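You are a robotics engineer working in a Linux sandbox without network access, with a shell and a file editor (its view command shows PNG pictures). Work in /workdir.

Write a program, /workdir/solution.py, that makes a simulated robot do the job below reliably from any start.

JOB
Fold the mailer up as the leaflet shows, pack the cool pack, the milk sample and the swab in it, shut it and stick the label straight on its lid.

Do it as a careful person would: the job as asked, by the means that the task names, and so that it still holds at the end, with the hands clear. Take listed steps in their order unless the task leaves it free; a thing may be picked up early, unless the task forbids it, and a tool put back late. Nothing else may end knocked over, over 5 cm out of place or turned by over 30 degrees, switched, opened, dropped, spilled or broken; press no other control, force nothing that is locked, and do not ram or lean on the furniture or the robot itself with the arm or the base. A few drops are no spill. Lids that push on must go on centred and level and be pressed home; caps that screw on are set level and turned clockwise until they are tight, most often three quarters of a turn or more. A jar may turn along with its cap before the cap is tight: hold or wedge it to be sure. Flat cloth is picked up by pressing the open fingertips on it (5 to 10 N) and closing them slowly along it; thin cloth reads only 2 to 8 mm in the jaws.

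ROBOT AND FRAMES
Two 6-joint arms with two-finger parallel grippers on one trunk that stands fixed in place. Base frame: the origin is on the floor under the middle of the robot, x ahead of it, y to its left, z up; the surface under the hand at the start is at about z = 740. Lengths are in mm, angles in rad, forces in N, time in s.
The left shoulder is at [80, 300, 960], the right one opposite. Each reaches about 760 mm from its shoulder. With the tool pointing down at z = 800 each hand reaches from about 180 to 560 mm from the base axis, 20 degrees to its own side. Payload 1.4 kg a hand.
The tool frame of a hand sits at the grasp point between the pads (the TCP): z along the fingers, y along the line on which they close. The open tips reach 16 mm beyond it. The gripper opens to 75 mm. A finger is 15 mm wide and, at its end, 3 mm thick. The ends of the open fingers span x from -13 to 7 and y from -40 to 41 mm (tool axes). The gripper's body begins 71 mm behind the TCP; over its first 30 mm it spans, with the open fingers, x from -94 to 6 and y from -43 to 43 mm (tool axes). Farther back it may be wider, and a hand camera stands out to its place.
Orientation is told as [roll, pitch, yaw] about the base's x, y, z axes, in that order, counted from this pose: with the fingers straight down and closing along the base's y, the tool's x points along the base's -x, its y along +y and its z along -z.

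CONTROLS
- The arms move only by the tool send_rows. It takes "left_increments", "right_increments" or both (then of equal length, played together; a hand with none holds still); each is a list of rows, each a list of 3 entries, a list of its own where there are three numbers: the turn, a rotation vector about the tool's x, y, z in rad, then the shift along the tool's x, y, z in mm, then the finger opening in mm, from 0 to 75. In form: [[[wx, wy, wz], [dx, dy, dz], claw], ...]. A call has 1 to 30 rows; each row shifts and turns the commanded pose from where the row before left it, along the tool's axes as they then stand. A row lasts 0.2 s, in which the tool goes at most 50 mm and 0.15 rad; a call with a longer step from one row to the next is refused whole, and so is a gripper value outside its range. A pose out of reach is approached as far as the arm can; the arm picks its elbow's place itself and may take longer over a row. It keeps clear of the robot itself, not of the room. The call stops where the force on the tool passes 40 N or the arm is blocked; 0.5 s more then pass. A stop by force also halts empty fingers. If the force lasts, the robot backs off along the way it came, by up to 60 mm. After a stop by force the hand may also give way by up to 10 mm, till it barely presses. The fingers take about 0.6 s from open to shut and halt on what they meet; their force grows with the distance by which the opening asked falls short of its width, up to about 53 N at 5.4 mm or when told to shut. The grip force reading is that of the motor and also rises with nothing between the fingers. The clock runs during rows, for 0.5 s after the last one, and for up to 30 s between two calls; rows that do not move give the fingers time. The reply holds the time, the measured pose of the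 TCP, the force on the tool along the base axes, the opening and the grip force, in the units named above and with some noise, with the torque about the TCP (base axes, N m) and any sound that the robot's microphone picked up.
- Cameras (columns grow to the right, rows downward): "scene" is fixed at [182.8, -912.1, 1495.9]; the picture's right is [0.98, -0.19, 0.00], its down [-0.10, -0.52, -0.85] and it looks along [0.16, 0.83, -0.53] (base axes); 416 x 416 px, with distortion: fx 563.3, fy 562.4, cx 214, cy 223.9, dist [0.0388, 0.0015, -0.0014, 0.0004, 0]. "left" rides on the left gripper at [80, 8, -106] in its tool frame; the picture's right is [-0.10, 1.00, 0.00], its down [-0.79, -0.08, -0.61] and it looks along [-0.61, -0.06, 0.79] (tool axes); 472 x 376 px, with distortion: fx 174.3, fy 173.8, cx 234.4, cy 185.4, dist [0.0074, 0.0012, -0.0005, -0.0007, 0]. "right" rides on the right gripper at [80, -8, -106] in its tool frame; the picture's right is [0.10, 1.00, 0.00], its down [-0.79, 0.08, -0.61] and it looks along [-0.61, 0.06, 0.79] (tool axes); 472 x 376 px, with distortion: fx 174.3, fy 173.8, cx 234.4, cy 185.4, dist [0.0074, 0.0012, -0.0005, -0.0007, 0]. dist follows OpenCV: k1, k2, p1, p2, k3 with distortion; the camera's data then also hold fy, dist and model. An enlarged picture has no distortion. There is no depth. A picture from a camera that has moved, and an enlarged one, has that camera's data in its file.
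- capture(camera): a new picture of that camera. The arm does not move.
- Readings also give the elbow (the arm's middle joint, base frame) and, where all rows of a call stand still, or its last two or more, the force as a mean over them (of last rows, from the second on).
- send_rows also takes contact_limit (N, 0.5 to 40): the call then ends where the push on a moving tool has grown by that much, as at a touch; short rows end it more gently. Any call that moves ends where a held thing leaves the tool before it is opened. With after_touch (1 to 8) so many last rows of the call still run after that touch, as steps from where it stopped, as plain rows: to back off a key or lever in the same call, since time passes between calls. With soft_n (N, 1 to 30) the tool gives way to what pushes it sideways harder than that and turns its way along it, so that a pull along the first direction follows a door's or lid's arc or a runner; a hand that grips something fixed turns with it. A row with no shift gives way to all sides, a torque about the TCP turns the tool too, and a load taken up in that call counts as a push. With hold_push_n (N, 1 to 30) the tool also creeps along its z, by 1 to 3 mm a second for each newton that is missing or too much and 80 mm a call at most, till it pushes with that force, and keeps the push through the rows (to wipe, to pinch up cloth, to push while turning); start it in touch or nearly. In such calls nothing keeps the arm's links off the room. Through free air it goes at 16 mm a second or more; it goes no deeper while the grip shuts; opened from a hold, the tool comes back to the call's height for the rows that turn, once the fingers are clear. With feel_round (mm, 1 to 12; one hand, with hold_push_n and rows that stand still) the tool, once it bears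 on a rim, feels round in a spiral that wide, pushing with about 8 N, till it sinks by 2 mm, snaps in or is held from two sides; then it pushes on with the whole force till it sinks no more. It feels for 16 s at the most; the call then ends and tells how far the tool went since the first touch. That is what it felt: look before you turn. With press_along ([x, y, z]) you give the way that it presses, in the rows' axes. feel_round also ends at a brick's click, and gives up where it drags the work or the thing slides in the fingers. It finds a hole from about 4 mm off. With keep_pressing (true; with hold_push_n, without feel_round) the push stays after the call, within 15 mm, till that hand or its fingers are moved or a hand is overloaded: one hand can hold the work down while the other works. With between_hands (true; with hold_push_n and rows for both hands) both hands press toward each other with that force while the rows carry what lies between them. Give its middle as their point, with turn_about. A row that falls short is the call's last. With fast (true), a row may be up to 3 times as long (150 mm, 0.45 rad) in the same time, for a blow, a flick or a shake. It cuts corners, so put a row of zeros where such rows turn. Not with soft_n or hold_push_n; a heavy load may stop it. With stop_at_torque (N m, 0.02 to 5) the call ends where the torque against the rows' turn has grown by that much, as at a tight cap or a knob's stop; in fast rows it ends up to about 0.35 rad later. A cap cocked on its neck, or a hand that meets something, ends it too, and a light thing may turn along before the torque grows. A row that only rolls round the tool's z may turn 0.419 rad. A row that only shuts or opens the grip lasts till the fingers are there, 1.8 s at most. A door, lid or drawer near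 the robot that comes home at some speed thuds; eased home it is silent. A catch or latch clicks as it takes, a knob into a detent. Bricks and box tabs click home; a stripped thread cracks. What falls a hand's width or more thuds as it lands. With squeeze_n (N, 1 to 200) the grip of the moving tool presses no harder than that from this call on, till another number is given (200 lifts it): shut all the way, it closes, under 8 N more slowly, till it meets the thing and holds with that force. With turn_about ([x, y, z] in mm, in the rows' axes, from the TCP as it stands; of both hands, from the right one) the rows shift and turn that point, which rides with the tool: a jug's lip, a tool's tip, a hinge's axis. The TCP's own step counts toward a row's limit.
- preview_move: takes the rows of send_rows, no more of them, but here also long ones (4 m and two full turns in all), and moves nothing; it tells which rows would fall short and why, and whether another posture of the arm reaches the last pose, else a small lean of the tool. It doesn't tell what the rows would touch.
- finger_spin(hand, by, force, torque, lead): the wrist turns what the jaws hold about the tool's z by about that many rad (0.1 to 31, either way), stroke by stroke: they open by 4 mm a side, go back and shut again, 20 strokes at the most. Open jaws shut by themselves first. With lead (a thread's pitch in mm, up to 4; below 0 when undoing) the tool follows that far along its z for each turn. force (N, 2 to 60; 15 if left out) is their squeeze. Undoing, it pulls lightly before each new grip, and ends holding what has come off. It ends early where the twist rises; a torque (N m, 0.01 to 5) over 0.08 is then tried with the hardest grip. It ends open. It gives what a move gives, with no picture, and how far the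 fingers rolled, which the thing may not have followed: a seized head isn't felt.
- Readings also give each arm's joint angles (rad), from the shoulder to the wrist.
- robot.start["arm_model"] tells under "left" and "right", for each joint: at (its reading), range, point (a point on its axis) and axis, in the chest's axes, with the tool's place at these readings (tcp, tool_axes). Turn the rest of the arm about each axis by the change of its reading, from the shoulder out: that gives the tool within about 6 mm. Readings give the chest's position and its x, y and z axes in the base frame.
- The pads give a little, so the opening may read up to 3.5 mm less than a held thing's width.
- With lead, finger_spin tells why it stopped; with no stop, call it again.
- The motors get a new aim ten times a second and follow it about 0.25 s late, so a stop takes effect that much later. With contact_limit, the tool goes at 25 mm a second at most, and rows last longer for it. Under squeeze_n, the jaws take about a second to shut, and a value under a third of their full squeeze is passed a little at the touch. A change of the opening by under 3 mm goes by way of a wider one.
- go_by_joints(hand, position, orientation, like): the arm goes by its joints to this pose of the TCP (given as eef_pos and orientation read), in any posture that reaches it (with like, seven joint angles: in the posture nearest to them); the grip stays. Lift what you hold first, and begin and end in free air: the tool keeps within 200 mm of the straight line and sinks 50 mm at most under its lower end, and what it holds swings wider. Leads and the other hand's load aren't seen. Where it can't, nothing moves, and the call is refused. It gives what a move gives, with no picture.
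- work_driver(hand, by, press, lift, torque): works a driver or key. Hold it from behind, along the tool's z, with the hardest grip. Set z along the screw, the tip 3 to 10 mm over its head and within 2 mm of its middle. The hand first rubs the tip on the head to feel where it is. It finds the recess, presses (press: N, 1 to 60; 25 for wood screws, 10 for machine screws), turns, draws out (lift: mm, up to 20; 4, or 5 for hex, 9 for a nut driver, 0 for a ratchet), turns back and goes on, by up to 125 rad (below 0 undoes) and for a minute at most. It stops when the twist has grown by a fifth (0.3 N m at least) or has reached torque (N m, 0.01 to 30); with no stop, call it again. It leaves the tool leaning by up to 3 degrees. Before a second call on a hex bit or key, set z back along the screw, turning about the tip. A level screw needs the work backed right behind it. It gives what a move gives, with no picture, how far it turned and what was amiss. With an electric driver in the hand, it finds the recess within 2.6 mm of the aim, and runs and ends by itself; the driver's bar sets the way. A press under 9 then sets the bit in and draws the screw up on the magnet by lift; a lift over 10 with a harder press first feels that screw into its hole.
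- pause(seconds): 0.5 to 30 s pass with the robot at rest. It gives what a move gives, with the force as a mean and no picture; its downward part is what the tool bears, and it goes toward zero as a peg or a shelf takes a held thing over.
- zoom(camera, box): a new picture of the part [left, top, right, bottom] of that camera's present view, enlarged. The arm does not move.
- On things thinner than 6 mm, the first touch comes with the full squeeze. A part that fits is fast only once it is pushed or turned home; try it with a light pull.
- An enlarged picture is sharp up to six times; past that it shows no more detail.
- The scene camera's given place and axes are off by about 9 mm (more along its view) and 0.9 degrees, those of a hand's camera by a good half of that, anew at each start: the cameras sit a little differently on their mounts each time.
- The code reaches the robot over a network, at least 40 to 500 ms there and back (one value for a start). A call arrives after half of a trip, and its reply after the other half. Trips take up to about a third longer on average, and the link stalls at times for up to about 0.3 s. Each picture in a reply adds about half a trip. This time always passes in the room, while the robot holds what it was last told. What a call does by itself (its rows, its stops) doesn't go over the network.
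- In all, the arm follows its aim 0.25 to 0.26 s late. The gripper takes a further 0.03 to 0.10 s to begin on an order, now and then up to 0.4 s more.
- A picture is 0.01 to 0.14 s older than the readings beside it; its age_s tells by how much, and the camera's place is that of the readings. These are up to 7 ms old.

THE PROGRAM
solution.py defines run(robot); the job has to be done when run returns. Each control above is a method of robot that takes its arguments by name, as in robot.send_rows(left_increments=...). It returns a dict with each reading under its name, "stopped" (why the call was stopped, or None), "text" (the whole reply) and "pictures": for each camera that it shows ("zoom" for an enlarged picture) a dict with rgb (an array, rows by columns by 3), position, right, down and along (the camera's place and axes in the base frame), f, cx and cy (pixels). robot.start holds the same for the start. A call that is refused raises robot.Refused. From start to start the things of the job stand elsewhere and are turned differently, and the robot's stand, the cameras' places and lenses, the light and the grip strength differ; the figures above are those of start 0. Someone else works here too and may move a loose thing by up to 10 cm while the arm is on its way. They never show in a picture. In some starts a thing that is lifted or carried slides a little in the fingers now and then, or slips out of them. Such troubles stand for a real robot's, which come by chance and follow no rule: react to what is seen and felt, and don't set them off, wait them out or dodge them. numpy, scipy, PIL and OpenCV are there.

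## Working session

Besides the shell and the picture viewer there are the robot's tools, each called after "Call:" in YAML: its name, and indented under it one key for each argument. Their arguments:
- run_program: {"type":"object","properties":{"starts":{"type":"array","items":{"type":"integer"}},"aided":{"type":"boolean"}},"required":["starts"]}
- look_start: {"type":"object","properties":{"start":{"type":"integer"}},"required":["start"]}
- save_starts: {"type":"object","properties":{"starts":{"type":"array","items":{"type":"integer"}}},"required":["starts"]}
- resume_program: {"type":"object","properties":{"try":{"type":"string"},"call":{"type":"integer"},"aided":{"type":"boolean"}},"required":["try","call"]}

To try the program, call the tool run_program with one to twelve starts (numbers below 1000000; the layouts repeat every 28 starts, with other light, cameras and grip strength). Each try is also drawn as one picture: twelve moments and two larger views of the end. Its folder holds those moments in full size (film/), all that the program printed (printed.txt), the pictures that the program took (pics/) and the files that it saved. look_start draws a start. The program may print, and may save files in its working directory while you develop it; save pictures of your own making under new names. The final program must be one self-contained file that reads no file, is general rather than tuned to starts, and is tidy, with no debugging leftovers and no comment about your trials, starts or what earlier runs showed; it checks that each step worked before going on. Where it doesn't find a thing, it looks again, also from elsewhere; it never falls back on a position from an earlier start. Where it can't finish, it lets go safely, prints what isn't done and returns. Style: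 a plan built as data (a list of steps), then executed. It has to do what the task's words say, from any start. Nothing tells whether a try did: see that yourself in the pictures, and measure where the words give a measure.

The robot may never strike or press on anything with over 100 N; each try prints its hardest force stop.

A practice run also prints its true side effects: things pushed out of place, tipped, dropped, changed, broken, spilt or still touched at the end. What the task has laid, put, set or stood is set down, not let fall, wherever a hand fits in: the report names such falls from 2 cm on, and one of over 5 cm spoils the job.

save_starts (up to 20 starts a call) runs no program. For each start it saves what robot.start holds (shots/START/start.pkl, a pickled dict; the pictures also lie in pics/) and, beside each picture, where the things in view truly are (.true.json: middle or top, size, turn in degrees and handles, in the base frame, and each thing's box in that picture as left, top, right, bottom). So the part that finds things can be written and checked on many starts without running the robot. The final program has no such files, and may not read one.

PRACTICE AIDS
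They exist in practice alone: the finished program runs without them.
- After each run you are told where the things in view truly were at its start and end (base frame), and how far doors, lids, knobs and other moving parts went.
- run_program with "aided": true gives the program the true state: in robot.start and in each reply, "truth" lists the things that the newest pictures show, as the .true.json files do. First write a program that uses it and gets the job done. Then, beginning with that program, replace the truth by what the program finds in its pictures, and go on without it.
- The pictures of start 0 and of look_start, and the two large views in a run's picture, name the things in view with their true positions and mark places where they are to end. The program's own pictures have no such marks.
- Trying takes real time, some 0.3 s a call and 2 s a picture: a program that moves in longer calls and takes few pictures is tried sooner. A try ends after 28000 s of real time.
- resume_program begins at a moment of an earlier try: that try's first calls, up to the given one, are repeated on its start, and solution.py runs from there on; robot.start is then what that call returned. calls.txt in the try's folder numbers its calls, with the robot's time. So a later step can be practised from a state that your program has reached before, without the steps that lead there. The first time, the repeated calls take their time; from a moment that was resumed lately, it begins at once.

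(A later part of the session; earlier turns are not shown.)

```bash
cd /workdir; cat src/c_mailer.py; cat dev/roll.py; cat dev/h.py; cat dev/full.py
```

```text
# ---------------------------------------------------------------- the mailer

CARD = 2.8
CREASE_STIFFNESS = 0.026   # N mm for each mm of crease and each degree from its rest

Panel = namedtuple("Panel", "parent hinge out crease outline")


def mirrored(half):
    return half + [(u, -v) for u, v in reversed(half) if v]


def blank_panels():
    """Each panel as it lies in the flat blank; it folds up about hinge, across out."""
    notch = [(-109, 0), (-110.5, 5.5), (-114.5, 9.5), (-120, 11)]
    tuck_corner = [(273, 76), (281, 74.5), (288, 70), (292.5, 63), (294, 55)]
    panels = {
        "floor": (None, NONE, U, 0, mirrored([(-59, 90.6), (59, 90.6)])),
        "front": ("floor", -59 * U, -U, 177, mirrored(notch + [(-120, 88.5), (-59, 88.5)])),
        "back": ("floor", 59 * U, U, 177, mirrored([(59, 88.5), (120, 88.5)])),
        "lid": ("back", 120 * U, U, 162, mirrored([(120, 81), (235, 81)])),
        "tuck": ("lid", 235 * U, U, 152, mirrored([(235, 76)] + tuck_corner))}
    ear = [(62, 87.6), (118, 87.6), (116, 119), (101.5, 143.5), (66, 143.5), (62, 139.5)]
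    wing = [(124.5, 79.5), (126.5, 90), (131, 99), (141, 110), (156, 122), (175, 132.5),
            (213.5, 132.5), (231, 79.5)]
    for s in (1, -1):
        for name, parent, u, v, crease, outline in [
                ("front ear", "front", -90, 87.6, 56, [(-u, v) for u, v in ear]),
                ("back ear", "back", 90, 87.6, 56, ear),
                ("wing", "lid", 185, 79.5, 106, wing),
                ("outer", "floor", 0, 90.6, 122, [(-61, 90.6), (61, 90.6), (61, 151.3), (-61, 151.3)]),
                ("top", ("outer", s), 0, 151.3, 122, [(-59, 151.3), (59, 151.3), (57, 158.8), (-57, 158.8)]),
                ("inner", ("top", s), 0, 158.8, 114, [(-57, 158.8), (57, 158.8), (54, 219.5), (-54, 219.5)])]:
            panels[name, s] = (parent, vec(u, v * s, 0), V * s, crease, [(u, v * s) for u, v in outline])
    return {name: Panel(parent, hinge + UP * CARD / 2, out, crease, np.array(outline, float))
            for name, (parent, hinge, out, crease, outline) in panels.items()}


PANELS = blank_panels()
NAMES = list(PANELS)


def lineage(name):
    """A panel and those whose folding moves it."""
    return [name] + lineage(PANELS[name].parent) if name else []


def offspring(name):
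    """A panel and those that its folding moves."""
    return [other for other in NAMES if name in lineage(other)]


def strip(s):
    """The three panels that are rolled into the double wall on side s."""
    return [("outer", s), ("top", s), ("inner", s)]


# The folds in which a strip's three panels stay by themselves.
STRIP_LIFTED = [(0, top, inner) for top in range(0, 25, 4) for inner in (2, 12, 22) if top + inner < 36]
STRIP_SPRUNG = [(outer, *curl) for outer in range(5, 66, 5) for curl in ((15, 3), (30, 5), (42, 35), (50, 62))]
STRIP_LOCKED = (90, 90, 90)


def title(name):
    return name if isinstance(name, str) else ("left " if name[1] > 0 else "right ") + name[0]


def panel_points(outline, step=8):
    grid = lattice(outline.min(0) + step / 2, outline.max(0), step).reshape(-1, 2)
    rim = [spaced(a, b, step) for a, b in zip(outline, np.roll(outline, 1, 0))]
    flat = np.vstack([grid[within(outline, grid)]] + rim)
    return np.c_[flat, np.full(len(flat), CARD / 2)]


def blank_chart():
    """The number of the panel at each millimetre of the flat blank, counted from (-300, -300)."""
    chart = np.full((601, 601), -1, np.int32)
    for number, panel in enumerate(PANELS.values()):
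        cv2.fillPoly(chart, [(panel.outline[:, ::-1] + 300).round().astype(np.int32)], number)
    return chart


def panel_at(points, chart=blank_chart()):
    cells = (np.nan_to_num(points[..., :2]) + 300.5).clip(0, 600).astype(int)
    return chart[cells[..., 0], cells[..., 1]]


def blank_rims(step=7):
    """Points along the sides of all panels: the panel's number, the point and the way outward."""
    rims = []
    for number, panel in enumerate(PANELS.values()):
        for a, b in zip(panel.outline, np.roll(panel.outline, 1, 0)):
            out = unit(b - a)[::-1] * (1, -1)
            out = -out if within(panel.outline, np.array([(a + b) / 2 + out]))[0] else out
            count = int(norm(b - a) / step)
            rims += [(number, *(a + (b - a) * (i + 0.5) / count), CARD / 2, *out, 0) for i in range(count)]
    rims = np.array(rims)
    return rims[:, 0].astype(int), rims[:, 1:4], rims[:, 4:]


# The edges that an eye can see: each one's panel, its point, the way across it in the
# eye's view, and whether it has something other than the mailer behind it.
Edges = namedtuple("Edges", "panel point across lone")


class Mailer:
    """Where the mailer lies, and how far each of its panels is folded."""

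    POINTS = {name: panel_points(panel.outline) for name, panel in PANELS.items()}
    RIMS = blank_rims()
    MOVED_BY = np.array([[hinge in lineage(name) for hinge in NAMES] for name in NAMES])

    def __init__(self, place, angles=None):
        self.place = place
        self.angles = dict.fromkeys(PANELS, 0.0) | (angles or {})

    def bent(self, angles):
        return Mailer(self.place, self.angles | angles)

    def fold(self, name):
        panel = PANELS[name]
        R = about(cross(panel.out, UP), self.angles[name])
        return pose(panel.hinge - R @ panel.hinge, R)

    def frame(self, name):
        """Takes a point of the flat blank on this panel to the mailer's frame."""
        return self.frame(PANELS[name].parent) @ self.fold(name) if PANELS[name].parent else np.eye(4)

    def frames(self):
        """The frames of all panels, on the table."""
        frames = {None: self.place}
        for name, panel in PANELS.items():
            frames[name] = frames[panel.parent] @ self.fold(name)
        return np.array([frames[name] for name in NAMES])

    def points(self, panels=NAMES):
        return np.vstack([apply(frame, self.POINTS[name]) for frame, name in zip(self.frames(), NAMES) if name in panels])

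    def footprint(self, height):
        """Points of the mailer, in its own frame, that are lower than height."""
        points = apply(inverse(self.place), self.points()[::3])
        return points[points[:, 2] < height]

    def edges(self, eye, frames=None, panels=NAMES):
        frames = self.frames() if frames is None else frames
        chosen = np.isin(self.RIMS[0], [NAMES.index(name) for name in panels])
        panel, flat, out = (column[chosen] for column in self.RIMS)
        point, out = (np.einsum("nij,nj->ni", frames[panel, :3, :3], v) for v in (flat, out))
        point, normal = point + frames[panel, :3, 3], frames[panel, :3, 2]
        facing = (unit(eye - point) * normal).sum(1)
        point += normal * np.sign(facing)[:, None] * CARD / 2
        across = unit(cross(cross(normal, out), point - eye))
        across *= np.sign((across * out).sum(1))[:, None]
        depths = depth_along(frames, eye, point + 3 * across)
        behind, depth = depths.argmin(0), depths.min(0)
        flush = (depth < 8) & ((frames[behind, :3, 2] * normal).sum(1) > cos(25))
        keep = (depth > -5) & ~flush & (abs(facing) > 0.12)
        return Edges(panel[keep], point[keep], across[keep], np.isinf(depth[keep]))


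def chain_push(box, relaxed, p):
    """The push at p, on the tuck flap, that holds both it and the lid as they are in box."""
    levers, torques = [], []
    for flap in ("lid", "tuck"):
        angle, panel = box.angles[flap], PANELS[flap]
        levers.append(cross(-V, p - apply(box.frame(flap), panel.hinge)))
        torques.append(CREASE_STIFFNESS * panel.crease * min(angle - relaxed.angles[flap], 8 + 0.4 * angle))
    return np.linalg.pinv(levers) @ torques


def depth_along(frames, eye, points):
    """For each panel and point: how far beyond the point the ray from eye meets the panel."""
    rays = unit(points - eye) @ frames[:, :3, :3]
    start = (eye - frames[:, None, :3, 3]) @ frames[:, :3, :3]
    far = (CARD / 2 - start[..., 2]) / (rays[..., 2] + 1e-12)
    met = (panel_at(start + far[..., None] * rays) == np.arange(len(frames))[:, None]) & (far > 0)
    return np.where(met, far - np.linalg.norm(points - eye, axis=1), np.inf)
import sys; sys.path.insert(0,'/workdir/dev')
from h import *
@guarded
def run(robot):
    j=resume(robot,[('079_start10',400),('079_start25',495),('072_start1',512),('079_start8',453),('079_start0',602)]); j.rig.chop=1; j.rig.only=['roll_strip','stand_strip']
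    sol.TRIES=1; sol.ROUNDS=1
    play_plan(j,13,15)
"""development harness: logs against the truth"""
import sys,os,pickle,re,traceback,inspect,time,glob,copy
sys.path.insert(0,'/workdir/dev')
from sol import *
import sol
np.set_printoptions(precision=1,suppress=True,linewidth=200)
TN={'mailer front wall':'front','mailer back wall':'back','mailer lid':'lid','mailer tuck flap':'tuck'}
for n,s in(('left',1),('right',-1)):
    for a,b in(('front ear','front ear'),('back ear','back ear'),('lid wing','wing'),('outer wall','outer'),('wall top','top'),('inner wall','inner')): TN[f'mailer {n} {a}']=(b,s)
def short(k): return k if isinstance(k,str) else 'lr'[k[1]<0]+''.join(w[0] for w in k[0].split())
LOG=None
def log(*a):
    global LOG
    if LOG is None: LOG=open('log.txt','w')
    print(re.sub(r'\[ ','[',re.sub(' +',' ',' '.join(map(str,a)))).replace('. ',' ').replace('.]',']'),file=LOG,flush=True)
def true_place(tr):
    A=[];B=[]
    for t in tr:
        k=TN.get(t['name'])
        if k and PANELS[k].parent=='floor': A.append(PANELS[k].hinge[:2]); B.append(t['pivot'][:2])
    if len(A)<2:
        m=[t for t in tr if t['name']=='mailer']
        return on_table(*m[0]['centre'][:2],m[0]['yaw']+90) if m else None
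    A=np.array(A);B=np.array(B,float); a=A-A.mean(0); b=B-B.mean(0); th=np.arctan2((a[:,0]*b[:,1]-a[:,1]*b[:,0]).sum(),(a*b).sum())
    return on_table(*(B.mean(0)-rot([0,0,th])[:2,:2]@A.mean(0)),np.degrees(th))
def xyy(D): return '(%.1f,%.1f,%.1f)'%(D[0,3],D[1,3],heading(D))
class DevRig(Rig):
    n=0; job=None; ang={}; things={}; P=None; shown={}; gauge=np.eye(4); chop=0; only=(); last=None; verbose=1
    def absorb(s,r):
        if r.get('truth'):
            tr=r['truth']; s.ang={**s.ang,**{TN[t['name']]:t['now'] for t in tr if t['name'] in TN}}
            s.things={**s.things,**{t['name']:t for t in tr if t['name'] not in TN}}
            P=true_place(tr)
            if P is not None: s.P=P
    def call(s,name,**k):
        s.n+=1
        try: r=Rig.call(s,name,**k)
        except Trouble as e: s.n-=0; log('   REFUSED',e); raise
        s.absorb(r)
        if name=='preview_move':
            if 'fall short' in r['text']: log('   pv',r['text'][:200].replace('\n',' '))
        else:
            ex=[l for l in r['text'].split('\n') if not l.startswith(('left_','right_','time','chest','stops so far','left joints','right joints'))]
            if ex and 'time' in r and name in('send_rows','pause','go_by_joints'): log('   !!',str(ex)[:200])
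        return r
    def picture(s,*a):
        s.last=Rig.picture(s,*a); return s.last
    def true_box(s): return Mailer(s.gauge@s.P,s.ang)
    def true_thing(s,n):
        t=s.things[n]; return s.gauge@pose((*t['centre'][:2],t['centre'][2]-(ITEMS[n].height/2 if n in ITEMS else 0)),about(UP,t['yaw']+90*(n=='label')))
    def state(s):
        new={k:v for k,v in s.ang.items() if abs(v-s.shown.get(k,0))>1.5}
        o=' '.join(f'{short(k)}={v:.0f}' for k,v in new.items()); s.shown={**s.shown,**new}
        if s.P is not None and s.job.box:
            D=inverse(s.job.box.place)@s.gauge@s.P
            if norm(D[:2,3])>2 or abs(heading(D))>1.2: o='M(%.0f,%.0f,%.0f) '%(D[0,3],D[1,3],heading(D))+o
        m=s.things.get('mailer')
        if m and m['tilt']: o=f"t{m['tilt']} "+o
        return o
    def move(s,paths,*a,**k):
        n=max(map(len,paths.values())); fs=[]; f=sys._getframe(1)
        while f and len(fs)<7: fs.append(f.f_code.co_name); f=f.f_back
        if s.chop and n>s.chop and 'travel' not in fs[:2] and (not s.only or set(s.only)&set(fs)) and (a[1:2] or [0])[0]!=10:
            for i in range(0,n,s.chop): s.move({h:p[i:i+s.chop] or [At()] for h,p in paths.items()},*a,**k)
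            return
        tag=[f for f in fs if f not in('go','both','move','play')][0]
        try: Rig.move(s,paths,*a,**k)
        finally:
            j=s.job
            if j.box and j.label is not None and s.verbose:
                old=s.shown; st=s.state()
                if tag not in('travel','lift_off') or old!=s.shown: log(s.n,tag,*[f"{a.name[0]}{j.where(a)[:3,3].round()}e{(j.where(a)-j.aimed(a))[:3,3].round()}"+(f"d{norm((a.sent-s.read(a))[:3,3]):.0f}" if norm((a.sent-s.read(a))[:3,3])>12 else '')+(f"g{s.width(a)}" if a.grip>0 or s.width(a)>.3 else '') for a in paths],'|',st)
sol.Rig=DevRig
class Dev(Job):
    kept=[]
    def view(s,arm,*a,**k):
        v=Job.view(s,arm,*a,**k); v.raw=(s.rig.n,arm.name,{k:x for k,x in s.rig.last.items()},v.place.copy(),v.tint,v.slack,np.packbits(v.hidden)); return v
    def dump(s,tag,views,**more):
        r=s.rig; pickle.dump(dict(views=[v.raw for v in views if hasattr(v,'raw')],ang=r.ang,P=r.P,gauge=r.gauge,things=r.things,**more),open(f'{tag}{r.n:04d}.pkl','wb'))
    def save(s,tag=''):
        r=s.rig.robot; rd=s.rig.reading; s.rig.robot=None; s.rig.reading=None
        pickle.dump(s,open(f'state{s.rig.n}.pkl','wb')); s.rig.robot=r; s.rig.reading=rd; log('=====',s.rig.n,tag,'t=%.0f cpu=%.0f'%(rd['time'],time.process_time()))
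BRIEF=None
def brief(*a):
    global BRIEF
    if BRIEF is None: BRIEF=open('brief.txt','w')
    print(*a,file=BRIEF,flush=True); log('##',*a)
class Watch(Dev):
    """the real job, compared with the truth; cheat mends what the eyes get wrong"""
    cheat=0
    def calibrate_arms(s):
        Dev.calibrate_arms(s); r=s.rig
        if r.P is not None: r.gauge=s.box.place@inverse(r.P); brief('gauge',xyy(inverse(r.P)@s.box.place))
    def survey_table(s):
        Dev.survey_table(s); s.views=[]; brief('edge',s.edge,'leaflet',xyy(s.leaflet),*[n[:4]+xyy(inverse(s.rig.true_thing(n))@P) for n,P in s.items.items() if n in s.rig.things])
    def scan(s,*a):
        v=Dev.scan(s,*a); s.dump('scan',v); return v
    def inspect(s,arm,n,place):
        P=Dev.inspect(s,arm,n,place); r=s.rig
        if n in r.things:
            T=r.true_thing(n); brief(' ',r.n,'inspect',n,xyy(inverse(T)@P),'moved %.0f'%norm((P-place)[:2,3]))
            if s.cheat and norm((T-P)[:2,3])>12: brief('  FIX'); return T
        return P
    def track(s,views,far):
        prior=copy.deepcopy(s.box); s.dump('look',views,prior=prior,unsure=s.unsure,far=far); t=time.time(); ok=Dev.track(s,views,far); r=s.rig
        if r.P is None: return ok
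        T=r.true_box(); D=inverse(T.place)@s.box.place; bad={k:s.box.angles[k]-T.angles[k] for k in NAMES if abs(s.box.angles[k]-T.angles[k])>(8 if k[0] in('top','inner') else 4)}
        bad_=(not ok or norm(D[:2,3])>4 or abs(heading(D))>2.5 or any(abs(bad.get(k,0))>10 for k in s.unsure))
        brief(' ',r.n,'look','' if ok else 'UNSURE',xyy(D),'drift%.0f'%norm((T.place-prior.place)[:2,3]),' '.join(f'{short(k)}={T.angles[k]:.0f}' for k in s.unsure),'| err',' '.join(f'{short(k)}{v:+.0f}' for k,v in bad.items()),'BAD'*bool(bad_))
        if bad_ and s.cheat: s.box=T; return True
        return ok
    def final_views(s):
        with suppress(Trouble): s.let_go(); s.dump('final',s.box_views(),box=s.box)
    def slide(s,route): brief(' ',s.rig.n,'slide to',xyy(route[-1])); Dev.slide(s,route)
    def carry(s,n,g):
        Dev.carry(s,n,g)
        if n in s.rig.things: brief(' ',s.rig.n,'carried',n,xyy(s.items[n]),'err',xyy(inverse(s.items[n])@s.rig.true_thing(n)),'tilt',s.rig.things[n]['tilt'])
def play_plan(j,first=0,last=99):
    sol.print=lambda *a:brief('  TROUBLE',j.rig.n,blame()[:230])
    for i,st in list(enumerate(PLAN))[first:last]:
        if i>1: j.save(f'before {i}')
        brief(i,st.words,'@',j.rig.n)
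        if not j.perform(st._replace(action=getattr(type(j),st.action.__name__))): brief('GAVE UP'); break
    j.save('end')
    if last>50: j.final_views()
    j.stand_back(); r=j.rig
    if r.P is not None:
        T=r.true_box(); brief('END cpu%.0f'%time.process_time(),' '.join(f'{short(k)}={v:.0f}' for k,v in T.angles.items()),*[n[:4]+xyy(inverse(T.place)@r.true_thing(n)) for n in [*ITEMS,'label'] if n in r.things])
def unraw(raw):
    n,name,p,place,white,slack,hid=raw; v=View(p,place.copy(),white-white[1],slack); v.hidden=np.unpackbits(hid)[:v.red.size].reshape(v.red.shape); v.rgb=p['rgb']; v.name=name; return v
def begin(robot,state=None,cls=Dev):
    if state:
        j=pickle.load(open(glob.glob(f'/workdir/runs/{state[0]}*/state{state[1]}.pkl')[0],'rb')); j.rig.robot=robot; j.rig.reading=robot.start; j.__class__=cls; j.__dict__.setdefault('clicks_due',{}); return j
    j=cls(robot); j.rig.job=j; j.rig.absorb(robot.start); return j
def blame(): return ''.join(traceback.format_exc().splitlines(True)[-1:]).strip()+' @ '+' < '.join(f'{f.name}:{f.lineno}' for f in traceback.extract_tb(sys.exc_info()[2])[::-1])
def guarded(f):
    def run(robot):
        try: f(robot)
        except Exception: brief('CRASH',blame())
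    return run
def resume(robot,cands,cls=None):
    """picks among (run, call) the one whose time is that of robot.start"""
    def t(c): return float([l for l in open(f'/workdir/runs/{c[0]}/calls.txt') if l.startswith(f'{c[1]} ')][0].split()[1])
    c=min(cands,key=lambda c:abs(t(c)-robot.start['time'])); brief('from',c); return begin(robot,c,cls or Watch)
import sys; sys.path.insert(0,'/workdir/dev')
from h import *
@guarded
def run(robot):
    play_plan(begin(robot,cls=Watch))
```

```bash
cd /workdir; ls runs/094_start143 | head -30; awk '$1>=387 && $1<=470' runs/094_start143/log.txt | cut -c1-220 | head -90
```

```text
brief.txt
calls.txt
film
film.png
final0682.pkl
log.txt
look0193.pkl
look0215.pkl
look0233.pkl
look0249.pkl
look0265.pkl
look0283.pkl
look0301.pkl
look0317.pkl
look0335.pkl
look0351.pkl
look0369.pkl
look0387.pkl
look0400.pkl
look0417.pkl
look0436.pkl
look0445.pkl
look0467.pkl
look0474.pkl
look0494.pkl
look0514.pkl
look0534.pkl
look0549.pkl
look0565.pkl
look0581.pkl
390 pinch r[95 -89 39]e[-1 -1 2]g2.1 | 
391 swing_back r[57 -88 52]e[-1 -1 -1]g2.1 | back=46
394 pinch l[58 86 53]e[-0 -1 1]g1.8 | rbe=90
395 release r[29 -89 89]e[0 -1 -0]g24.0 | rbe=88
396 swing_back l[22 86 38]e[-1 -2 0]g2.0 | lbe=91 back=91
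397 hold_back l[20 95 35]e[-4 -2 -2]d32g2.0 | t1 M(-2,-2,-0) lbe=77
404 stand_strip r[-8 -127 82]e[0 -3 0] | t1 M(-3,-1,-1) ro=61 rt=11 ri=20
405 stand_strip r[-7 -196 26]e[1 -0 1] | t1 M(-2,-1,-1) ro=28 rt=6 ri=14
406 stand_strip r[-11 -104 40]e[-3 -3 -2]g16.0 | M(-8,14,-7) ro=70 lbe=85
407 stand_strip r[-10 -98 74]e[-2 -1 0]g16.1 | M(-8,17,-7) ro=77
408 stand_strip r[-13 -92 59]e[-5 -1 -2]g24.0 | M(-9,17,-7) ro=86 rw=-3
409 hold_back l[27 103 41]e[1 3 0]g2.0 | M(-9,17,-7) 
410 roll_strip r[-28 -100 32]e[-20 -13 -17]g17.7 | M(-12,18,-9) ro=66 lbe=87
412 roll_strip r[-19 -97 8]e[-11 -11 -3]g8.4 | M(-13,23,-11) ro=90 rt=12 ri=19 rbe=90 lbe=89
413 lock_strip r[-10 -91 74]e[-2 -5 -2]g21.7 | t1 M(-14,20,-11) ro=85 rt=7 ri=13
414 lift_off r[-9 -90 109]e[-1 -4 -2]g21.7 | t1 M(-15,20,-12) ro=80 rbe=88
416 travel r[1 -187 151]e[1 -2 1]g21.7 | t1 M(-16,20,-12) back=87
418 hold_back l[18 91 35]e[-3 -0 -3]d33g2.0 | t1 M(-4,4,-2) back=91
421 stand_strip r[-10 -103 42]e[-2 -2 -1]g15.7 | t1 M(-5,5,-2) lbe=91
422 stand_strip r[-8 -97 76]e[-0 1 2]g15.7 | t1 M(-5,7,-2) ro=84
423 stand_strip r[-9 -89 65]e[-1 2 5]g24.1 | M(-5,7,-3) ro=90 rt=17 ri=23 rbe=90
424 hold_back l[24 94 41]e[0 2 0]g2.0 | M(-5,8,-3) rt=14
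425 roll_strip r[-9 -82 53]e[-1 6 5]d29g18.8 | M(-5,8,-2) ro=88 rt=96 ri=25
428 roll_strip r[-7 -82 11]e[1 5 0]g10.0 | M(-1,7,-0) ro=90 rt=81 ri=99 lbe=88
429 lock_strip r[-7 -87 77]e[1 -1 1]g22.0 | M(-1,6,-0) 
430 lock_strip r[-8 -86 68]e[0 -0 1]g3.5 | M(-1,6,-0) 
431 lock_strip r[-10 -88 62]e[-2 -2 0]d30g3.4 | M(-1,6,-0) rt=85 ri=94
435 travel r[1 -186 149]e[1 -1 -1]g3.6 | M(-2,6,-1) back=87
437 hold_back l[26 71 40]e[-1 1 1]g2.0 | M(-3,-1,-1) lbe=114 lid=-3
438 release l[2 60 80]e[-1 -1 -1]g24.0 | M(-3,-4,-1) lbe=89 back=84 lid=-1
448 pinch r[-61 -35 38]e[-0 -0 0]g2.2 | t1 M(1,-2,-1) 
449 close_side r[-63 -36 37]e[-2 -1 -1]d17g2.2 | t1 M(1,-2,-1) 
453 stand_strip l[-7 126 81]e[1 2 -2] | t1 M(1,-2,-1) li=25 lt=6 lo=61
454 stand_strip l[-7 196 25]e[1 0 -0] | t1 M(1,-2,-1) li=18 lt=1 lo=28
455 stand_strip l[-9 104 39]e[-1 3 -3]g16.1 | t4 M(1,-5,-2) lo=81 front=90
456 stand_strip l[-9 97 72]e[-1 0 -1]g16.2 | t4 M(1,-7,-2) lo=87
457 stand_strip l[-5 90 65]e[3 -1 5]d13g24.5 | M(1,-8,-2) li=29 lt=13 lo=91 front=86 lbe=94 lfe=97
458 roll_strip l[-7 81 54]e[1 -7 6]d30g18.4 | M(1,-8,-2) li=34 lt=88 lfe=96
460 roll_strip l[-11 85 11]e[-3 -1 -0]g9.7 | M(1,-7,-2) li=100 lt=80 lbe=90 lfe=90
461 lock_strip l[-8 87 75]e[0 1 -1]g22.2 | M(1,-7,-2) 
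462 lock_strip l[-8 86 68]e[0 1 1]g2.7 | M(1,-7,-2) 
463 lock_strip l[-13 87 60]e[-5 2 -2]d35g2.6 | M(1,-7,-2) li=95 lt=84
468 release r[-61 -61 78]e[0 1 -0]g24.0 | M(0,-3,-1) 
```

```bash
cd /workdir; for s in 145 148 161 159 146 149; do echo "== $s"; awk '/## 13 /{f=1} /## 14 /{f=0} f' runs/094_start$s/log.txt | grep -v "travel\|lift_off" | cut -c1-170 | head -24; done
```

```text
== 145
## 13 raise the back wall and roll the right side over its ears @ 457
460 pinch r[95 -88 37]e[0 -1 -0]g2.2 | rbe=88
461 swing_back r[57 -88 53]e[-2 -1 0]g2.2 | M(-8,-0,1) back=40 rbe=90
464 pinch l[59 88 54]e[-0 1 1]g2.0 | M(-8,-0,0) 
465 shift_held l[117 74 55]e[-2 2 2]g2.0 r[105 -103 53]e[-5 0 1]g2.2 | M(43,-9,-3) lbe=91
466 release r[38 -85 97]e[-0 2 -0]g24.0 | M(-12,3,-1) 
467 swing_back l[28 87 42]e[6 -1 5]d14g2.0 | back=86 lid=-6
468 hold_back l[27 95 39]e[3 -2 2]d41g2.0 | lbe=77
## 471 look (1.8,2.0,0.0) drift2 back=86 | err rt+12 ri-11 
475 stand_strip r[-8 -124 82]e[-0 -0 -1] | M(-3,-1,-2) ro=63 rt=9 ri=25
476 stand_strip r[-9 -194 27]e[-1 2 1] | M(-3,-1,-2) ro=30 rt=4 ri=19
477 stand_strip r[-13 -102 39]e[-5 -1 -4]g15.9 | M(-8,18,-9) ro=68 lbe=88
478 stand_strip r[-9 -95 72]e[-1 2 -1]g16.2 | M(-9,19,-9) ro=79
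479 stand_strip r[-11 -88 61]e[-3 3 0]g24.6 | M(-9,19,-10) ro=90
480 hold_back l[29 101 42]e[10 4 6]g2.0 | M(-10,19,-9) 
481 roll_strip r[-8 -76 58]e[0 11 10]d36g18.0 | M(-9,22,-9) rbe=112 rt=86 rfe=105
 !! ['stopped in row 4 (right hand): the force on the tool passed its limit at 51 N (the readings are from after the stop); the commanded pose is now the measured one']
483 roll_strip r[7 -65 61]e[0 0 0]g26.3 | t1 M(0,34,-7) rbe=102 rt=84 lbe=90 ri=16 rfe=98
 !! ['stopped in row 6 (right hand): the force on the tool passed its limit at 56 N (the readings are from after the stop); the commanded pose is now the measured one']
484 lock_strip r[12 -62 62]e[0 0 0]g21.5 | t1 M(4,36,-6) rbe=96 rt=97 ri=21 rfe=95
## TROUBLE 484 sol.Trouble: a move ended early (stopped in row 6 (right hand): the force on the tool passed its limit at 56 N (the readings are from after the stop); the 
485 let_go r[13 -67 61]e[0 -4 -1]g37.3 | t1 M(4,38,-6) 
487 release l[0 118 90]e[-1 -3 -0]g17.9 | t22 M(0,33,-8) ro=51 front=85
## 495 look UNSURE (30.8,-75.5,15.4) drift82 ro=41 rt=46 ri=16 | err front+6 lfe+4 lbe-14 ro+49 rt+44 ri+74 BAD
== 148
## 13 raise the back wall and roll the right side over its ears @ 349
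## 349 slide to (370.0,15.0,0.0)
352 press l[2 107 3]e[2 1 2] | 
355 press r[1 -109 1]e[1 -3 -1] | 
356 slide l[-32 115 3]e[-0 1 1] r[-47 -101 0]e[2 -4 -1] | M(-38,7,-3) 
## 364 look (0.7,-0.7,0.0) drift4 | err ri+10 
367 pinch r[96 -88 38]e[0 -0 0]g2.0 | rbe=90
368 swing_back r[59 -89 52]e[0 -2 -1]g2.0 | back=45
371 pinch l[58 87 56]e[-0 -1 3]g1.8 | lbe=90
372 shift_held l[62 114 56]e[-2 -4 3]g1.8 r[59 -61 52]e[-1 -4 -0]g2.0 | M(1,25,-1) 
373 release r[29 -89 88]e[1 -1 -1]g24.0 | M(-1,-5,1) rbe=87
374 swing_back l[22 86 39]e[-1 -2 1]g1.8 | M(4,-5,2) lbe=88 back=90
375 hold_back l[21 95 37]e[-3 -2 -1]d33g1.8 | M(4,-4,1) lbe=74
## 378 look (-0.4,2.2,0.5) drift6 back=90 | err rt-8 ri+9 
382 stand_strip r[-8 -126 81]e[-0 -2 -1] | t1 M(-2,-1,-2) ri=10 rt=23 ro=58
383 stand_strip r[-8 -195 27]e[-0 0 1] | t1 M(-2,-1,-2) ri=6 rt=15 ro=28
384 stand_strip r[-11 -103 39]e[-3 -2 -4]g15.6 | M(-8,11,-7) ro=72 lbe=82
385 stand_strip r[-9 -97 72]e[-1 0 -1]g16.0 | M(-9,13,-8) ro=78 rbe=89
386 stand_strip r[-12 -92 58]e[-4 -1 -2]g23.8 | M(-10,14,-8) rt=17 ro=86
387 hold_back l[26 102 40]e[1 1 2]g1.9 | M(-9,14,-9) 
388 roll_strip r[-23 -103 32]e[-15 -15 -17]g17.8 | M(-11,15,-10) rt=14 ro=68 lbe=84
390 roll_strip r[-13 -111 9]e[-5 -25 -2]d20g10.2 | M(-6,30,-10) ri=9 rt=24 ro=79 lbe=88
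391 lock_strip r[-16 -103 20]e[-8 -17 -6]d19g21.0 | t2 M(-7,26,-11) ri=8 rt=19 ro=84 lo=2
392 lock_strip r[-15 -106 2]e[-7 -19 -5]d14g15.9 | M(-8,30,-10) 
== 161
## 13 raise the back wall and roll the right side over its ears @ 496
499 pinch r[96 -87 38]e[0 0 0]g2.1 | 
500 swing_back r[57 -87 51]e[-1 0 -2]g2.1 | M(-2,-1,1) back=45
503 pinch l[59 87 55]e[1 -0 2]g2.0 | M(-2,-1,1) 
504 release r[30 -87 88]e[1 1 -1]g24.5 | M(-2,-1,1) 
505 swing_back l[26 87 40]e[3 -0 3]g2.0 | M(3,-1,1) back=91
506 hold_back l[25 98 38]e[1 1 1]d33g2.0 | t1 M(3,-2,-0) lbe=75
## 509 look (0.6,1.2,0.3) drift3 back=91 | err front-7 lt+13 li-13 
513 stand_strip r[-8 -125 81]e[0 -1 -1] | t1 M(-2,-0,-1) ro=62 rt=9 ri=23
514 stand_strip r[-9 -195 26]e[-1 0 0] | t1 ro=29 rt=4 ri=17
515 stand_strip r[-10 -103 39]e[-2 -2 -4]g15.6 | M(-6,17,-7) ro=70 lbe=84
516 stand_strip r[-9 -97 72]e[-1 0 -2]g15.7 | M(-8,18,-8) ro=78 rw=-2
517 stand_strip r[-9 -89 61]e[-1 2 1]g24.2 | M(-9,19,-8) ro=87 rt=8 ri=20 rw=-4
518 hold_back l[29 103 43]e[6 5 3]g2.0 | M(-9,19,-8) rt=5 ri=17 rw=-1
519 roll_strip r[-5 -78 58]e[3 10 10]d34g18.9 | M(-5,25,-7) ro=91 rt=19 rfe=104 rbe=104
 !! ['stopped in row 5 (right hand): the force on the tool passed its limit at 51 N (the readings are from after the stop); the commanded pose is now the measured one']
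521 roll_strip r[9 -63 61]e[0 0 0]g23.5 | M(3,36,-6) rt=76 rfe=98 rbe=97 ri=10 lbe=87
 !! ['stopped in row 6 (right hand): the force on the tool passed its limit at 49 N (the readings are from after the stop); the commanded pose is now the measured one']
522 lock_strip r[14 -60 61]e[0 0 0]g20.7 | t1 M(5,37,-5) rt=99 rfe=94 rbe=94 ri=16
## TROUBLE 522 sol.Trouble: a move ended early (stopped in row 6 (right hand): the force on the tool passed its limit at 49 N (the readings are from after the stop); the 
523 let_go r[15 -65 60]e[1 -4 -1]g36.6 | t1 M(7,39,-5) 
525 release l[5 122 91]e[0 -2 -1]g18.1 | t25 M(6,33,-6) ro=51 rfe=92 front=85
## 533 look UNSURE (23.3,-73.8,10.9) drift77 ro=43 rt=47 ri=12 | err lfe+4 lbe-13 lt+13 li-13 ro+47 rt+43 ri+78 BAD
## 539 look UNSURE (23.3,-73.8,10.9) drift77 ro=43 rt=47 ri=12 | err lfe+4 lbe-13 lt+13 li-13 ro+47 rt+43 ri+78 BAD
== 159
## 13 raise the back wall and roll the right side over its ears @ 429
432 pinch r[95 -88 37]e[-1 -0 -0]g2.1 | M(-1,-2,1) rbe=90
433 swing_back r[56 -88 50]e[-3 -1 -3]g2.1 | M(-3,-2,0) back=45
436 pinch l[59 86 55]e[0 -1 2]g2.0 | M(-4,-2,1) lbe=90
437 release r[28 -89 89]e[-0 -1 -0]g24.3 | M(-4,-2,1) rbe=87
438 swing_back l[25 86 41]e[2 -1 3]g2.0 | M(1,-2,-1) back=90
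439 hold_back l[25 96 39]e[1 -1 1]d35g2.0 | M(2,-3,-0) lbe=76
## 442 look (0.9,2.1,-0.0) drift3 back=91 | err 
446 stand_strip r[-8 -125 82]e[0 -1 0] | M(-2,-1,-2) ro=60 rt=22 ri=14 lbe=78
447 stand_strip r[-10 -194 26]e[-2 1 0] | M(-3,-1,-2) ro=28 rt=14 ri=9
448 stand_strip r[-13 -104 38]e[-5 -2 -4]g15.7 | M(-8,14,-8) ro=72 rbe=89 lbe=86
449 stand_strip r[-11 -96 74]e[-3 1 0]g15.7 | M(-8,16,-8) ro=78
450 stand_strip r[-11 -90 60]e[-3 1 -0]g24.1 | M(-9,16,-8) ro=87 rt=17 rw=-2
451 hold_back l[28 102 43]e[5 2 3]g1.9 | M(-9,16,-8) 
452 roll_strip r[-23 -100 33]e[-15 -13 -15]g18.3 | M(-9,16,-9) ro=70 rt=13
454 roll_strip r[-19 -101 8]e[-11 -14 -3]d12g8.8 | M(-11,20,-10) ro=90 rt=20 rbe=91 ri=11 lbe=88
455 lock_strip r[-11 -90 75]e[-3 -4 -1]g22.2 | M(-13,21,-11) ro=85 rt=14 rbe=89 ri=8
## 459 look (2.1,-13.7,0.3) drift25 ro=79 rt=15 ri=9 | err lbe-14 ro-17 BAD
460 hold_back l[18 101 39]e[2 3 1]d36g2.1 | M(-3,13,-1) back=90 lbe=90
462 stand_strip r[-9 -234 19]e[-1 -1 1] | M(-3,13,-1) 
## TROUBLE 462 sol.NoRoute: the right hand can't reach [308 -129 758] @ command:297 < move:664 < move:67 < go:1385 < stand_strip:1890 < close_side:1945 < perform:2141
463 release r[-10 -252 74]e[-1 -0 -0] | M(-3,13,-1) 
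464 release l[-14 99 87]e[2 -2 1]g18.5 | M(-5,13,-1) back=46 rt=14 lbe=88
## 470 look (1.1,0.1,0.2) drift14 ro=49 rt=14 ri=9 | err back+43 lbe-13 rw+4 rt+23 ri-20 BAD
== 146
## 13 raise the back wall and roll the right side over its ears @ 385
## 385 slide to (370.0,15.0,0.0)
388 press l[0 108 2]e[0 2 1] | 
391 press r[-0 -107 3]e[-0 -1 1] | 
392 slide l[-28 118 3]e[6 -3 1] r[-45 -93 3]e[-4 -1 1] | M(-32,11,-2) 
## 400 look (1.4,-0.3,-0.0) drift2 | err rt+12 ri-11 
403 pinch r[93 -86 41]e[-2 2 3]g1.9 | 
404 swing_back r[55 -85 53]e[-4 2 1]g1.9 | t1 back=44
407 pinch l[58 88 54]e[-1 1 1]g1.9 | t1 M(-2,1,0) rbe=90
408 release r[27 -86 93]e[-1 2 4]g24.1 | t1 M(-2,1,0) rbe=89
409 swing_back l[23 90 37]e[-0 2 -0]g1.9 | M(-2,1,1) back=90
410 hold_back l[22 99 35]e[-2 2 -2]d31g1.9 | t1 M(-2,1,1) lbe=75
## 413 look (1.1,2.4,0.2) drift3 back=90 | err front-4 rt+12 ri-11 
417 stand_strip r[-10 -123 84]e[-2 1 2] | t1 M(-2,-1,-2) ro=63 rt=6 ri=27
418 stand_strip r[-10 -193 29]e[-2 2 4] | t1 M(-3,-1,-2) ro=30 rt=1 ri=19
419 stand_strip r[-15 -100 41]e[-7 1 -2]g15.7 | M(-8,15,-8) ro=73 lbe=85
420 stand_strip r[-12 -94 77]e[-4 4 3]g16.3 | M(-10,14,-9) ro=82
421 stand_strip r[-13 -86 65]e[-5 5 4]g24.5 | M(-10,15,-9) ro=90 rt=6 ri=23
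422 hold_back l[30 98 39]e[2 6 -0]g1.9 | M(-10,15,-9) 
423 roll_strip r[-11 -77 58]e[-3 10 10]d34g18.9 | M(-10,15,-9) rt=75 ri=30
425 roll_strip r[-0 -76 24]e[8 10 13]d25g18.8 | M(2,8,-1) rt=86 rfe=92 ri=78 rbe=92 lbe=78
426 lock_strip r[-9 -87 28]e[-1 -1 2]g32.6 | t1 M(-1,-0,-1) rt=91 rfe=89 ri=73 rbe=89
427 lock_strip r[1 -90 17]e[9 -3 10]d23g32.6 | M(4,-3,2) lbe=73
428 lock_strip r[-8 -88 28]e[0 -2 2]g32.6 | t1 M(1,-3,0) lbe=75
== 149
## 13 raise the back wall and roll the right side over its ears @ 428
## 428 slide to (380.0,15.0,0.0)
431 press l[-3 108 1]e[-3 2 -1] | 
434 press r[-1 -107 2]e[-1 -1 0] | 
435 slide l[-86 109 1]e[-3 2 -1] r[-75 -105 2]e[5 0 0] | M(-75,1,2) 
## 443 look (2.3,0.5,-0.1) drift5 | err 
446 pinch r[95 -87 37]e[-0 1 -0]g2.1 | M(-2,-0,0) 
447 swing_back r[58 -87 53]e[-0 0 0]g2.1 | M(-2,-1,1) back=46
450 pinch l[58 88 54]e[-1 0 1]g1.9 | M(-2,-1,1) 
451 release r[29 -87 88]e[0 0 -1]g23.9 | M(-2,-1,1) 
452 swing_back l[23 87 38]e[-0 -0 1]g1.9 | back=91 lbe=90
453 hold_back l[21 97 36]e[-3 -0 -1]d31g1.9 | t1 lbe=75
## 456 look (1.6,1.8,-0.2) drift1 back=91 | err 
460 stand_strip r[-7 -125 81]e[1 -1 -1] | t1 M(-3,-1,-1) ri=21 rt=10 ro=62
461 stand_strip r[-8 -195 26]e[-0 0 0] | t1 M(-3,-1,-1) ri=16 rt=6 ro=30
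462 stand_strip r[-11 -103 39]e[-3 -2 -4]g15.4 | M(-8,14,-7) ro=69 lbe=84
463 stand_strip r[-10 -96 72]e[-2 1 -1]g15.5 | M(-10,16,-8) ro=79
464 stand_strip r[-12 -89 59]e[-4 1 -1]g23.6 | M(-10,17,-8) ro=88 rw=-4
465 hold_back l[27 102 41]e[1 5 1]g1.9 | M(-10,17,-8) rw=-1
466 roll_strip r[-28 -101 29]e[-20 -14 -19]g17.9 | M(-14,18,-10) ro=67 lbe=86
468 roll_strip r[-13 -110 8]e[-5 -24 -3]d19g9.0 | M(-10,32,-10) ri=23 rt=10 ro=81 lbe=90
469 lock_strip r[-14 -94 71]e[-6 -8 -5]g21.9 | t2 M(-12,20,-12) ri=16 rt=7
## 473 look (6.0,-5.8,4.1) drift25 ro=81 rt=7 ri=16 | err lbe-15 ro-28 rt+23 BAD
474 hold_back l[18 91 36]e[-3 1 -1]d31g1.9 | M(-9,6,-4) back=91
```

```bash
cd /workdir; for s in $(ls -d runs/087_start* | head -4); do echo "== $s"; awk '/## 13 /{f=1} /## 14 /{f=0} f' $s/log.txt | grep -v "travel\|lift_off" | cut -c1-170 | head -16; done; ls tmp/*.py dev/*.py | tr '\n' ' '; ls -d bak* 2>/dev/null
```

```text
== runs/087_start0
## 13 raise the back wall and roll the right side over its ears @ 424
427 pinch r[96 -88 40]e[1 0 2]g2.1 | M(-2,-0,1) 
428 swing_back r[59 -89 56]e[1 -1 4]g2.1 | M(-2,-0,1) back=45 rbe=90
431 pinch l[59 89 53]e[1 2 -0]g2.2 | M(-2,0,1) 
432 shift_held l[104 111 53]e[-2 -1 0]g2.2 r[93 -67 56]e[1 -5 4]g2.1 | M(36,23,-2) rbe=92
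433 release r[36 -87 94]e[2 0 -0]g24.2 | M(-4,-7,2) rbe=88
434 swing_back l[26 87 39]e[3 -0 2]g2.5 | M(6,-7,5) back=91 lbe=86 lid=-2
435 hold_back l[24 96 36]e[0 -1 -1]d37g2.2 | t1 M(6,-7,4) lbe=71
## 438 look (-0.2,0.2,0.1) drift9 back=91 | err front-8 
441 stand_strip r[-7 -148 82]e[1 -0 -1] | t1 M(-1,2,-2) ro=39 rt=10 ri=34 lbe=73
442 stand_strip r[-3 -96 55]e[5 5 11]g16.2 | M(-1,4,-1) ro=90 rt=1 rbe=90 ri=19
443 stand_strip r[-8 -95 75]e[0 2 1]g16.1 | t1 M(-3,2,-3) lbe=75
444 stand_strip r[-9 -88 64]e[-1 3 3]g24.1 | M(-4,4,-4) rt=32 ri=33
445 hold_back l[32 99 41]e[5 2 2]g2.2 | M(-4,6,-4) ri=31
446 roll_strip r[-8 -84 52]e[-0 4 3]d31g18.5 | M(-4,6,-4) rt=98 ri=36
 !! ['heard: click, click']
== runs/087_start1
## 13 raise the back wall and roll the right side over its ears @ 438
441 pinch r[97 -86 39]e[2 1 1]g2.0 | 
442 swing_back r[56 -87 54]e[-2 0 1]g2.0 | M(-8,0,0) back=42
445 pinch l[58 88 52]e[-1 1 -0]g2.3 | M(-8,1,0) lbe=91
446 shift_held l[111 76 53]e[-4 1 0]g2.3 r[96 -99 54]e[-6 1 1]g2.0 | M(37,-5,-4) 
447 release r[36 -86 95]e[-1 2 -1]g23.8 | M(-14,2,-0) 
448 swing_back l[28 85 42]e[5 -3 4]d13g2.3 | M(0,-3,-1) back=88 lid=-5
449 hold_back l[25 93 39]e[1 -4 1]d40g2.3 | M(1,-3,-0) lbe=77
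## 452 look (0.4,2.4,0.2) drift3 back=88 | err front-5 
455 stand_strip r[-9 -147 82]e[-1 1 -1] | M(-2,-2,-1) ro=43 rt=13 ri=30
456 stand_strip r[-1 -92 60]e[7 9 16]d15g16.5 | M(1,4,-1) rfe=106 ro=91 rt=20 rbe=106 lbe=79 ri=17
457 stand_strip r[-8 -95 74]e[0 2 0]g15.9 | M(-3,-1,-4) rfe=93 rt=8 rbe=90 lbe=82
458 stand_strip r[-8 -87 64]e[-0 4 3]d12g24.3 | M(-4,-0,-4) rt=38 rbe=92 ri=31
459 hold_back l[28 90 42]e[6 -0 4]g2.0 | M(-4,-0,-4) 
460 roll_strip r[-8 -86 49]e[-0 2 1]d30g18.4 | M(-4,-0,-4) rt=100 ri=36
 !! ['heard: click, click']
== runs/087_start10
## 13 raise the back wall and roll the right side over its ears @ 604
607 pinch r[93 -86 41]e[-2 1 3]g2.2 | 
608 swing_back r[55 -87 51]e[-4 1 -2]g2.2 | back=44
611 pinch l[56 85 55]e[-2 -2 3]g2.0 | 
612 release r[29 -87 90]e[-0 1 1]g24.0 | M(-2,-1,-0) 
613 swing_back l[20 83 38]e[-3 -5 0]g2.0 | M(-2,-3,-2) back=89 lbe=91
614 hold_back l[19 93 35]e[-5 -4 -2]d33g2.0 | M(-2,-3,-1) lbe=77
## 617 look (-0.0,1.8,0.5) drift3 back=89 | err 
620 stand_strip r[-10 -148 84]e[-2 -0 1] | M(-2,-0,-2) ro=41 rt=14 ri=30
621 stand_strip r[-6 -96 55]e[2 6 10]g15.3 | M(-0,5,-2) ro=90 rt=5 rbe=92 ri=17 lbe=80
622 stand_strip r[-10 -94 76]e[-2 3 3]g15.2 | M(-2,1,-4) rbe=90
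623 stand_strip r[-10 -86 66]e[-2 5 5]d13g24.6 | M(-3,2,-4) rt=33 rbe=92 ri=35 lbe=81
624 hold_back l[25 92 39]e[-0 -1 0]g2.0 | M(-3,2,-4) 
 !! ['stopped in row 5 (right hand): the held thing left the tool; the commanded pose is now the measured one']
626 roll_strip r[-10 -86 48]e[-2 2 0]d24g18.8 | M(-3,1,-4) rt=99 rbe=90 ri=43 rfe=90
 !! ['heard: click, click']
== runs/087_start11
## 13 raise the back wall and roll the right side over its ears @ 388
391 pinch r[95 -88 39]e[-1 -0 1]g1.9 | 
392 swing_back r[55 -87 52]e[-3 1 -1]g1.9 | back=45
395 pinch l[57 87 56]e[-2 -0 3]g2.0 | lbe=90
396 shift_held l[56 105 55]e[-2 -2 3]g2.0 r[50 -71 51]e[-5 -3 -1]g1.9 | M(-4,15,-1) 
397 release r[28 -88 89]e[-1 -0 0]g23.9 | M(-2,-5,1) 
398 swing_back l[18 88 38]e[-4 0 1]g2.0 | M(-1,-3,2) back=90 lbe=87
399 hold_back l[17 97 36]e[-7 -0 -1]d28g2.0 | M(0,-3,2) lbe=73
## 402 look (-0.1,2.3,0.4) drift3 back=90 | err front-6 
405 stand_strip r[-10 -148 82]e[-2 -0 -0] | ro=42 rt=12 ri=32
406 stand_strip r[-3 -93 60]e[5 8 15]d14g15.9 | M(1,5,-1) ro=91 rfe=95 rbe=94 ri=18 lbe=75
407 stand_strip r[-10 -95 75]e[-2 2 1]g15.7 | M(-4,1,-5) rfe=92 rt=4 rbe=90 lbe=79
408 stand_strip r[-10 -86 64]e[-2 5 4]g24.2 | M(-5,1,-6) rt=32 ri=34
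409 hold_back l[27 92 40]e[-2 3 1]g1.8 | M(-4,1,-6) 
 !! ['stopped in row 5 (right hand): the held thing left the tool; the commanded pose is now the measured one']
411 roll_strip r[-10 -84 48]e[-2 4 0]d28g21.4 | M(-3,3,-6) rfe=90 rt=99 lbe=80
dev/base0.py dev/cal0.py dev/dry.py dev/full.py dev/h.py dev/lid.py dev/prisetest.py dev/prisetest2.py dev/roll.py dev/scan.py dev/sol.py dev/vis0.py dev/x0.py dev/x1.py dev/x2.py tmp/a.py tmp/b.py tmp/beam.py tmp/build.py tmp/c.py tmp/cover.py tmp/d.py tmp/d4.py tmp/e.py tmp/ed.py tmp/fv.py tmp/k.py tmp/keys.py tmp/lay.py tmp/lk.py tmp/mont.py tmp/pr.py tmp/q.py tmp/ready.py tmp/sv.py tmp/t1.py tmp/t2.py tmp/t3.py tmp/t4.py tmp/t5.py tmp/t6.py tmp/top.py tmp/tr.py tmp/v.py 
```

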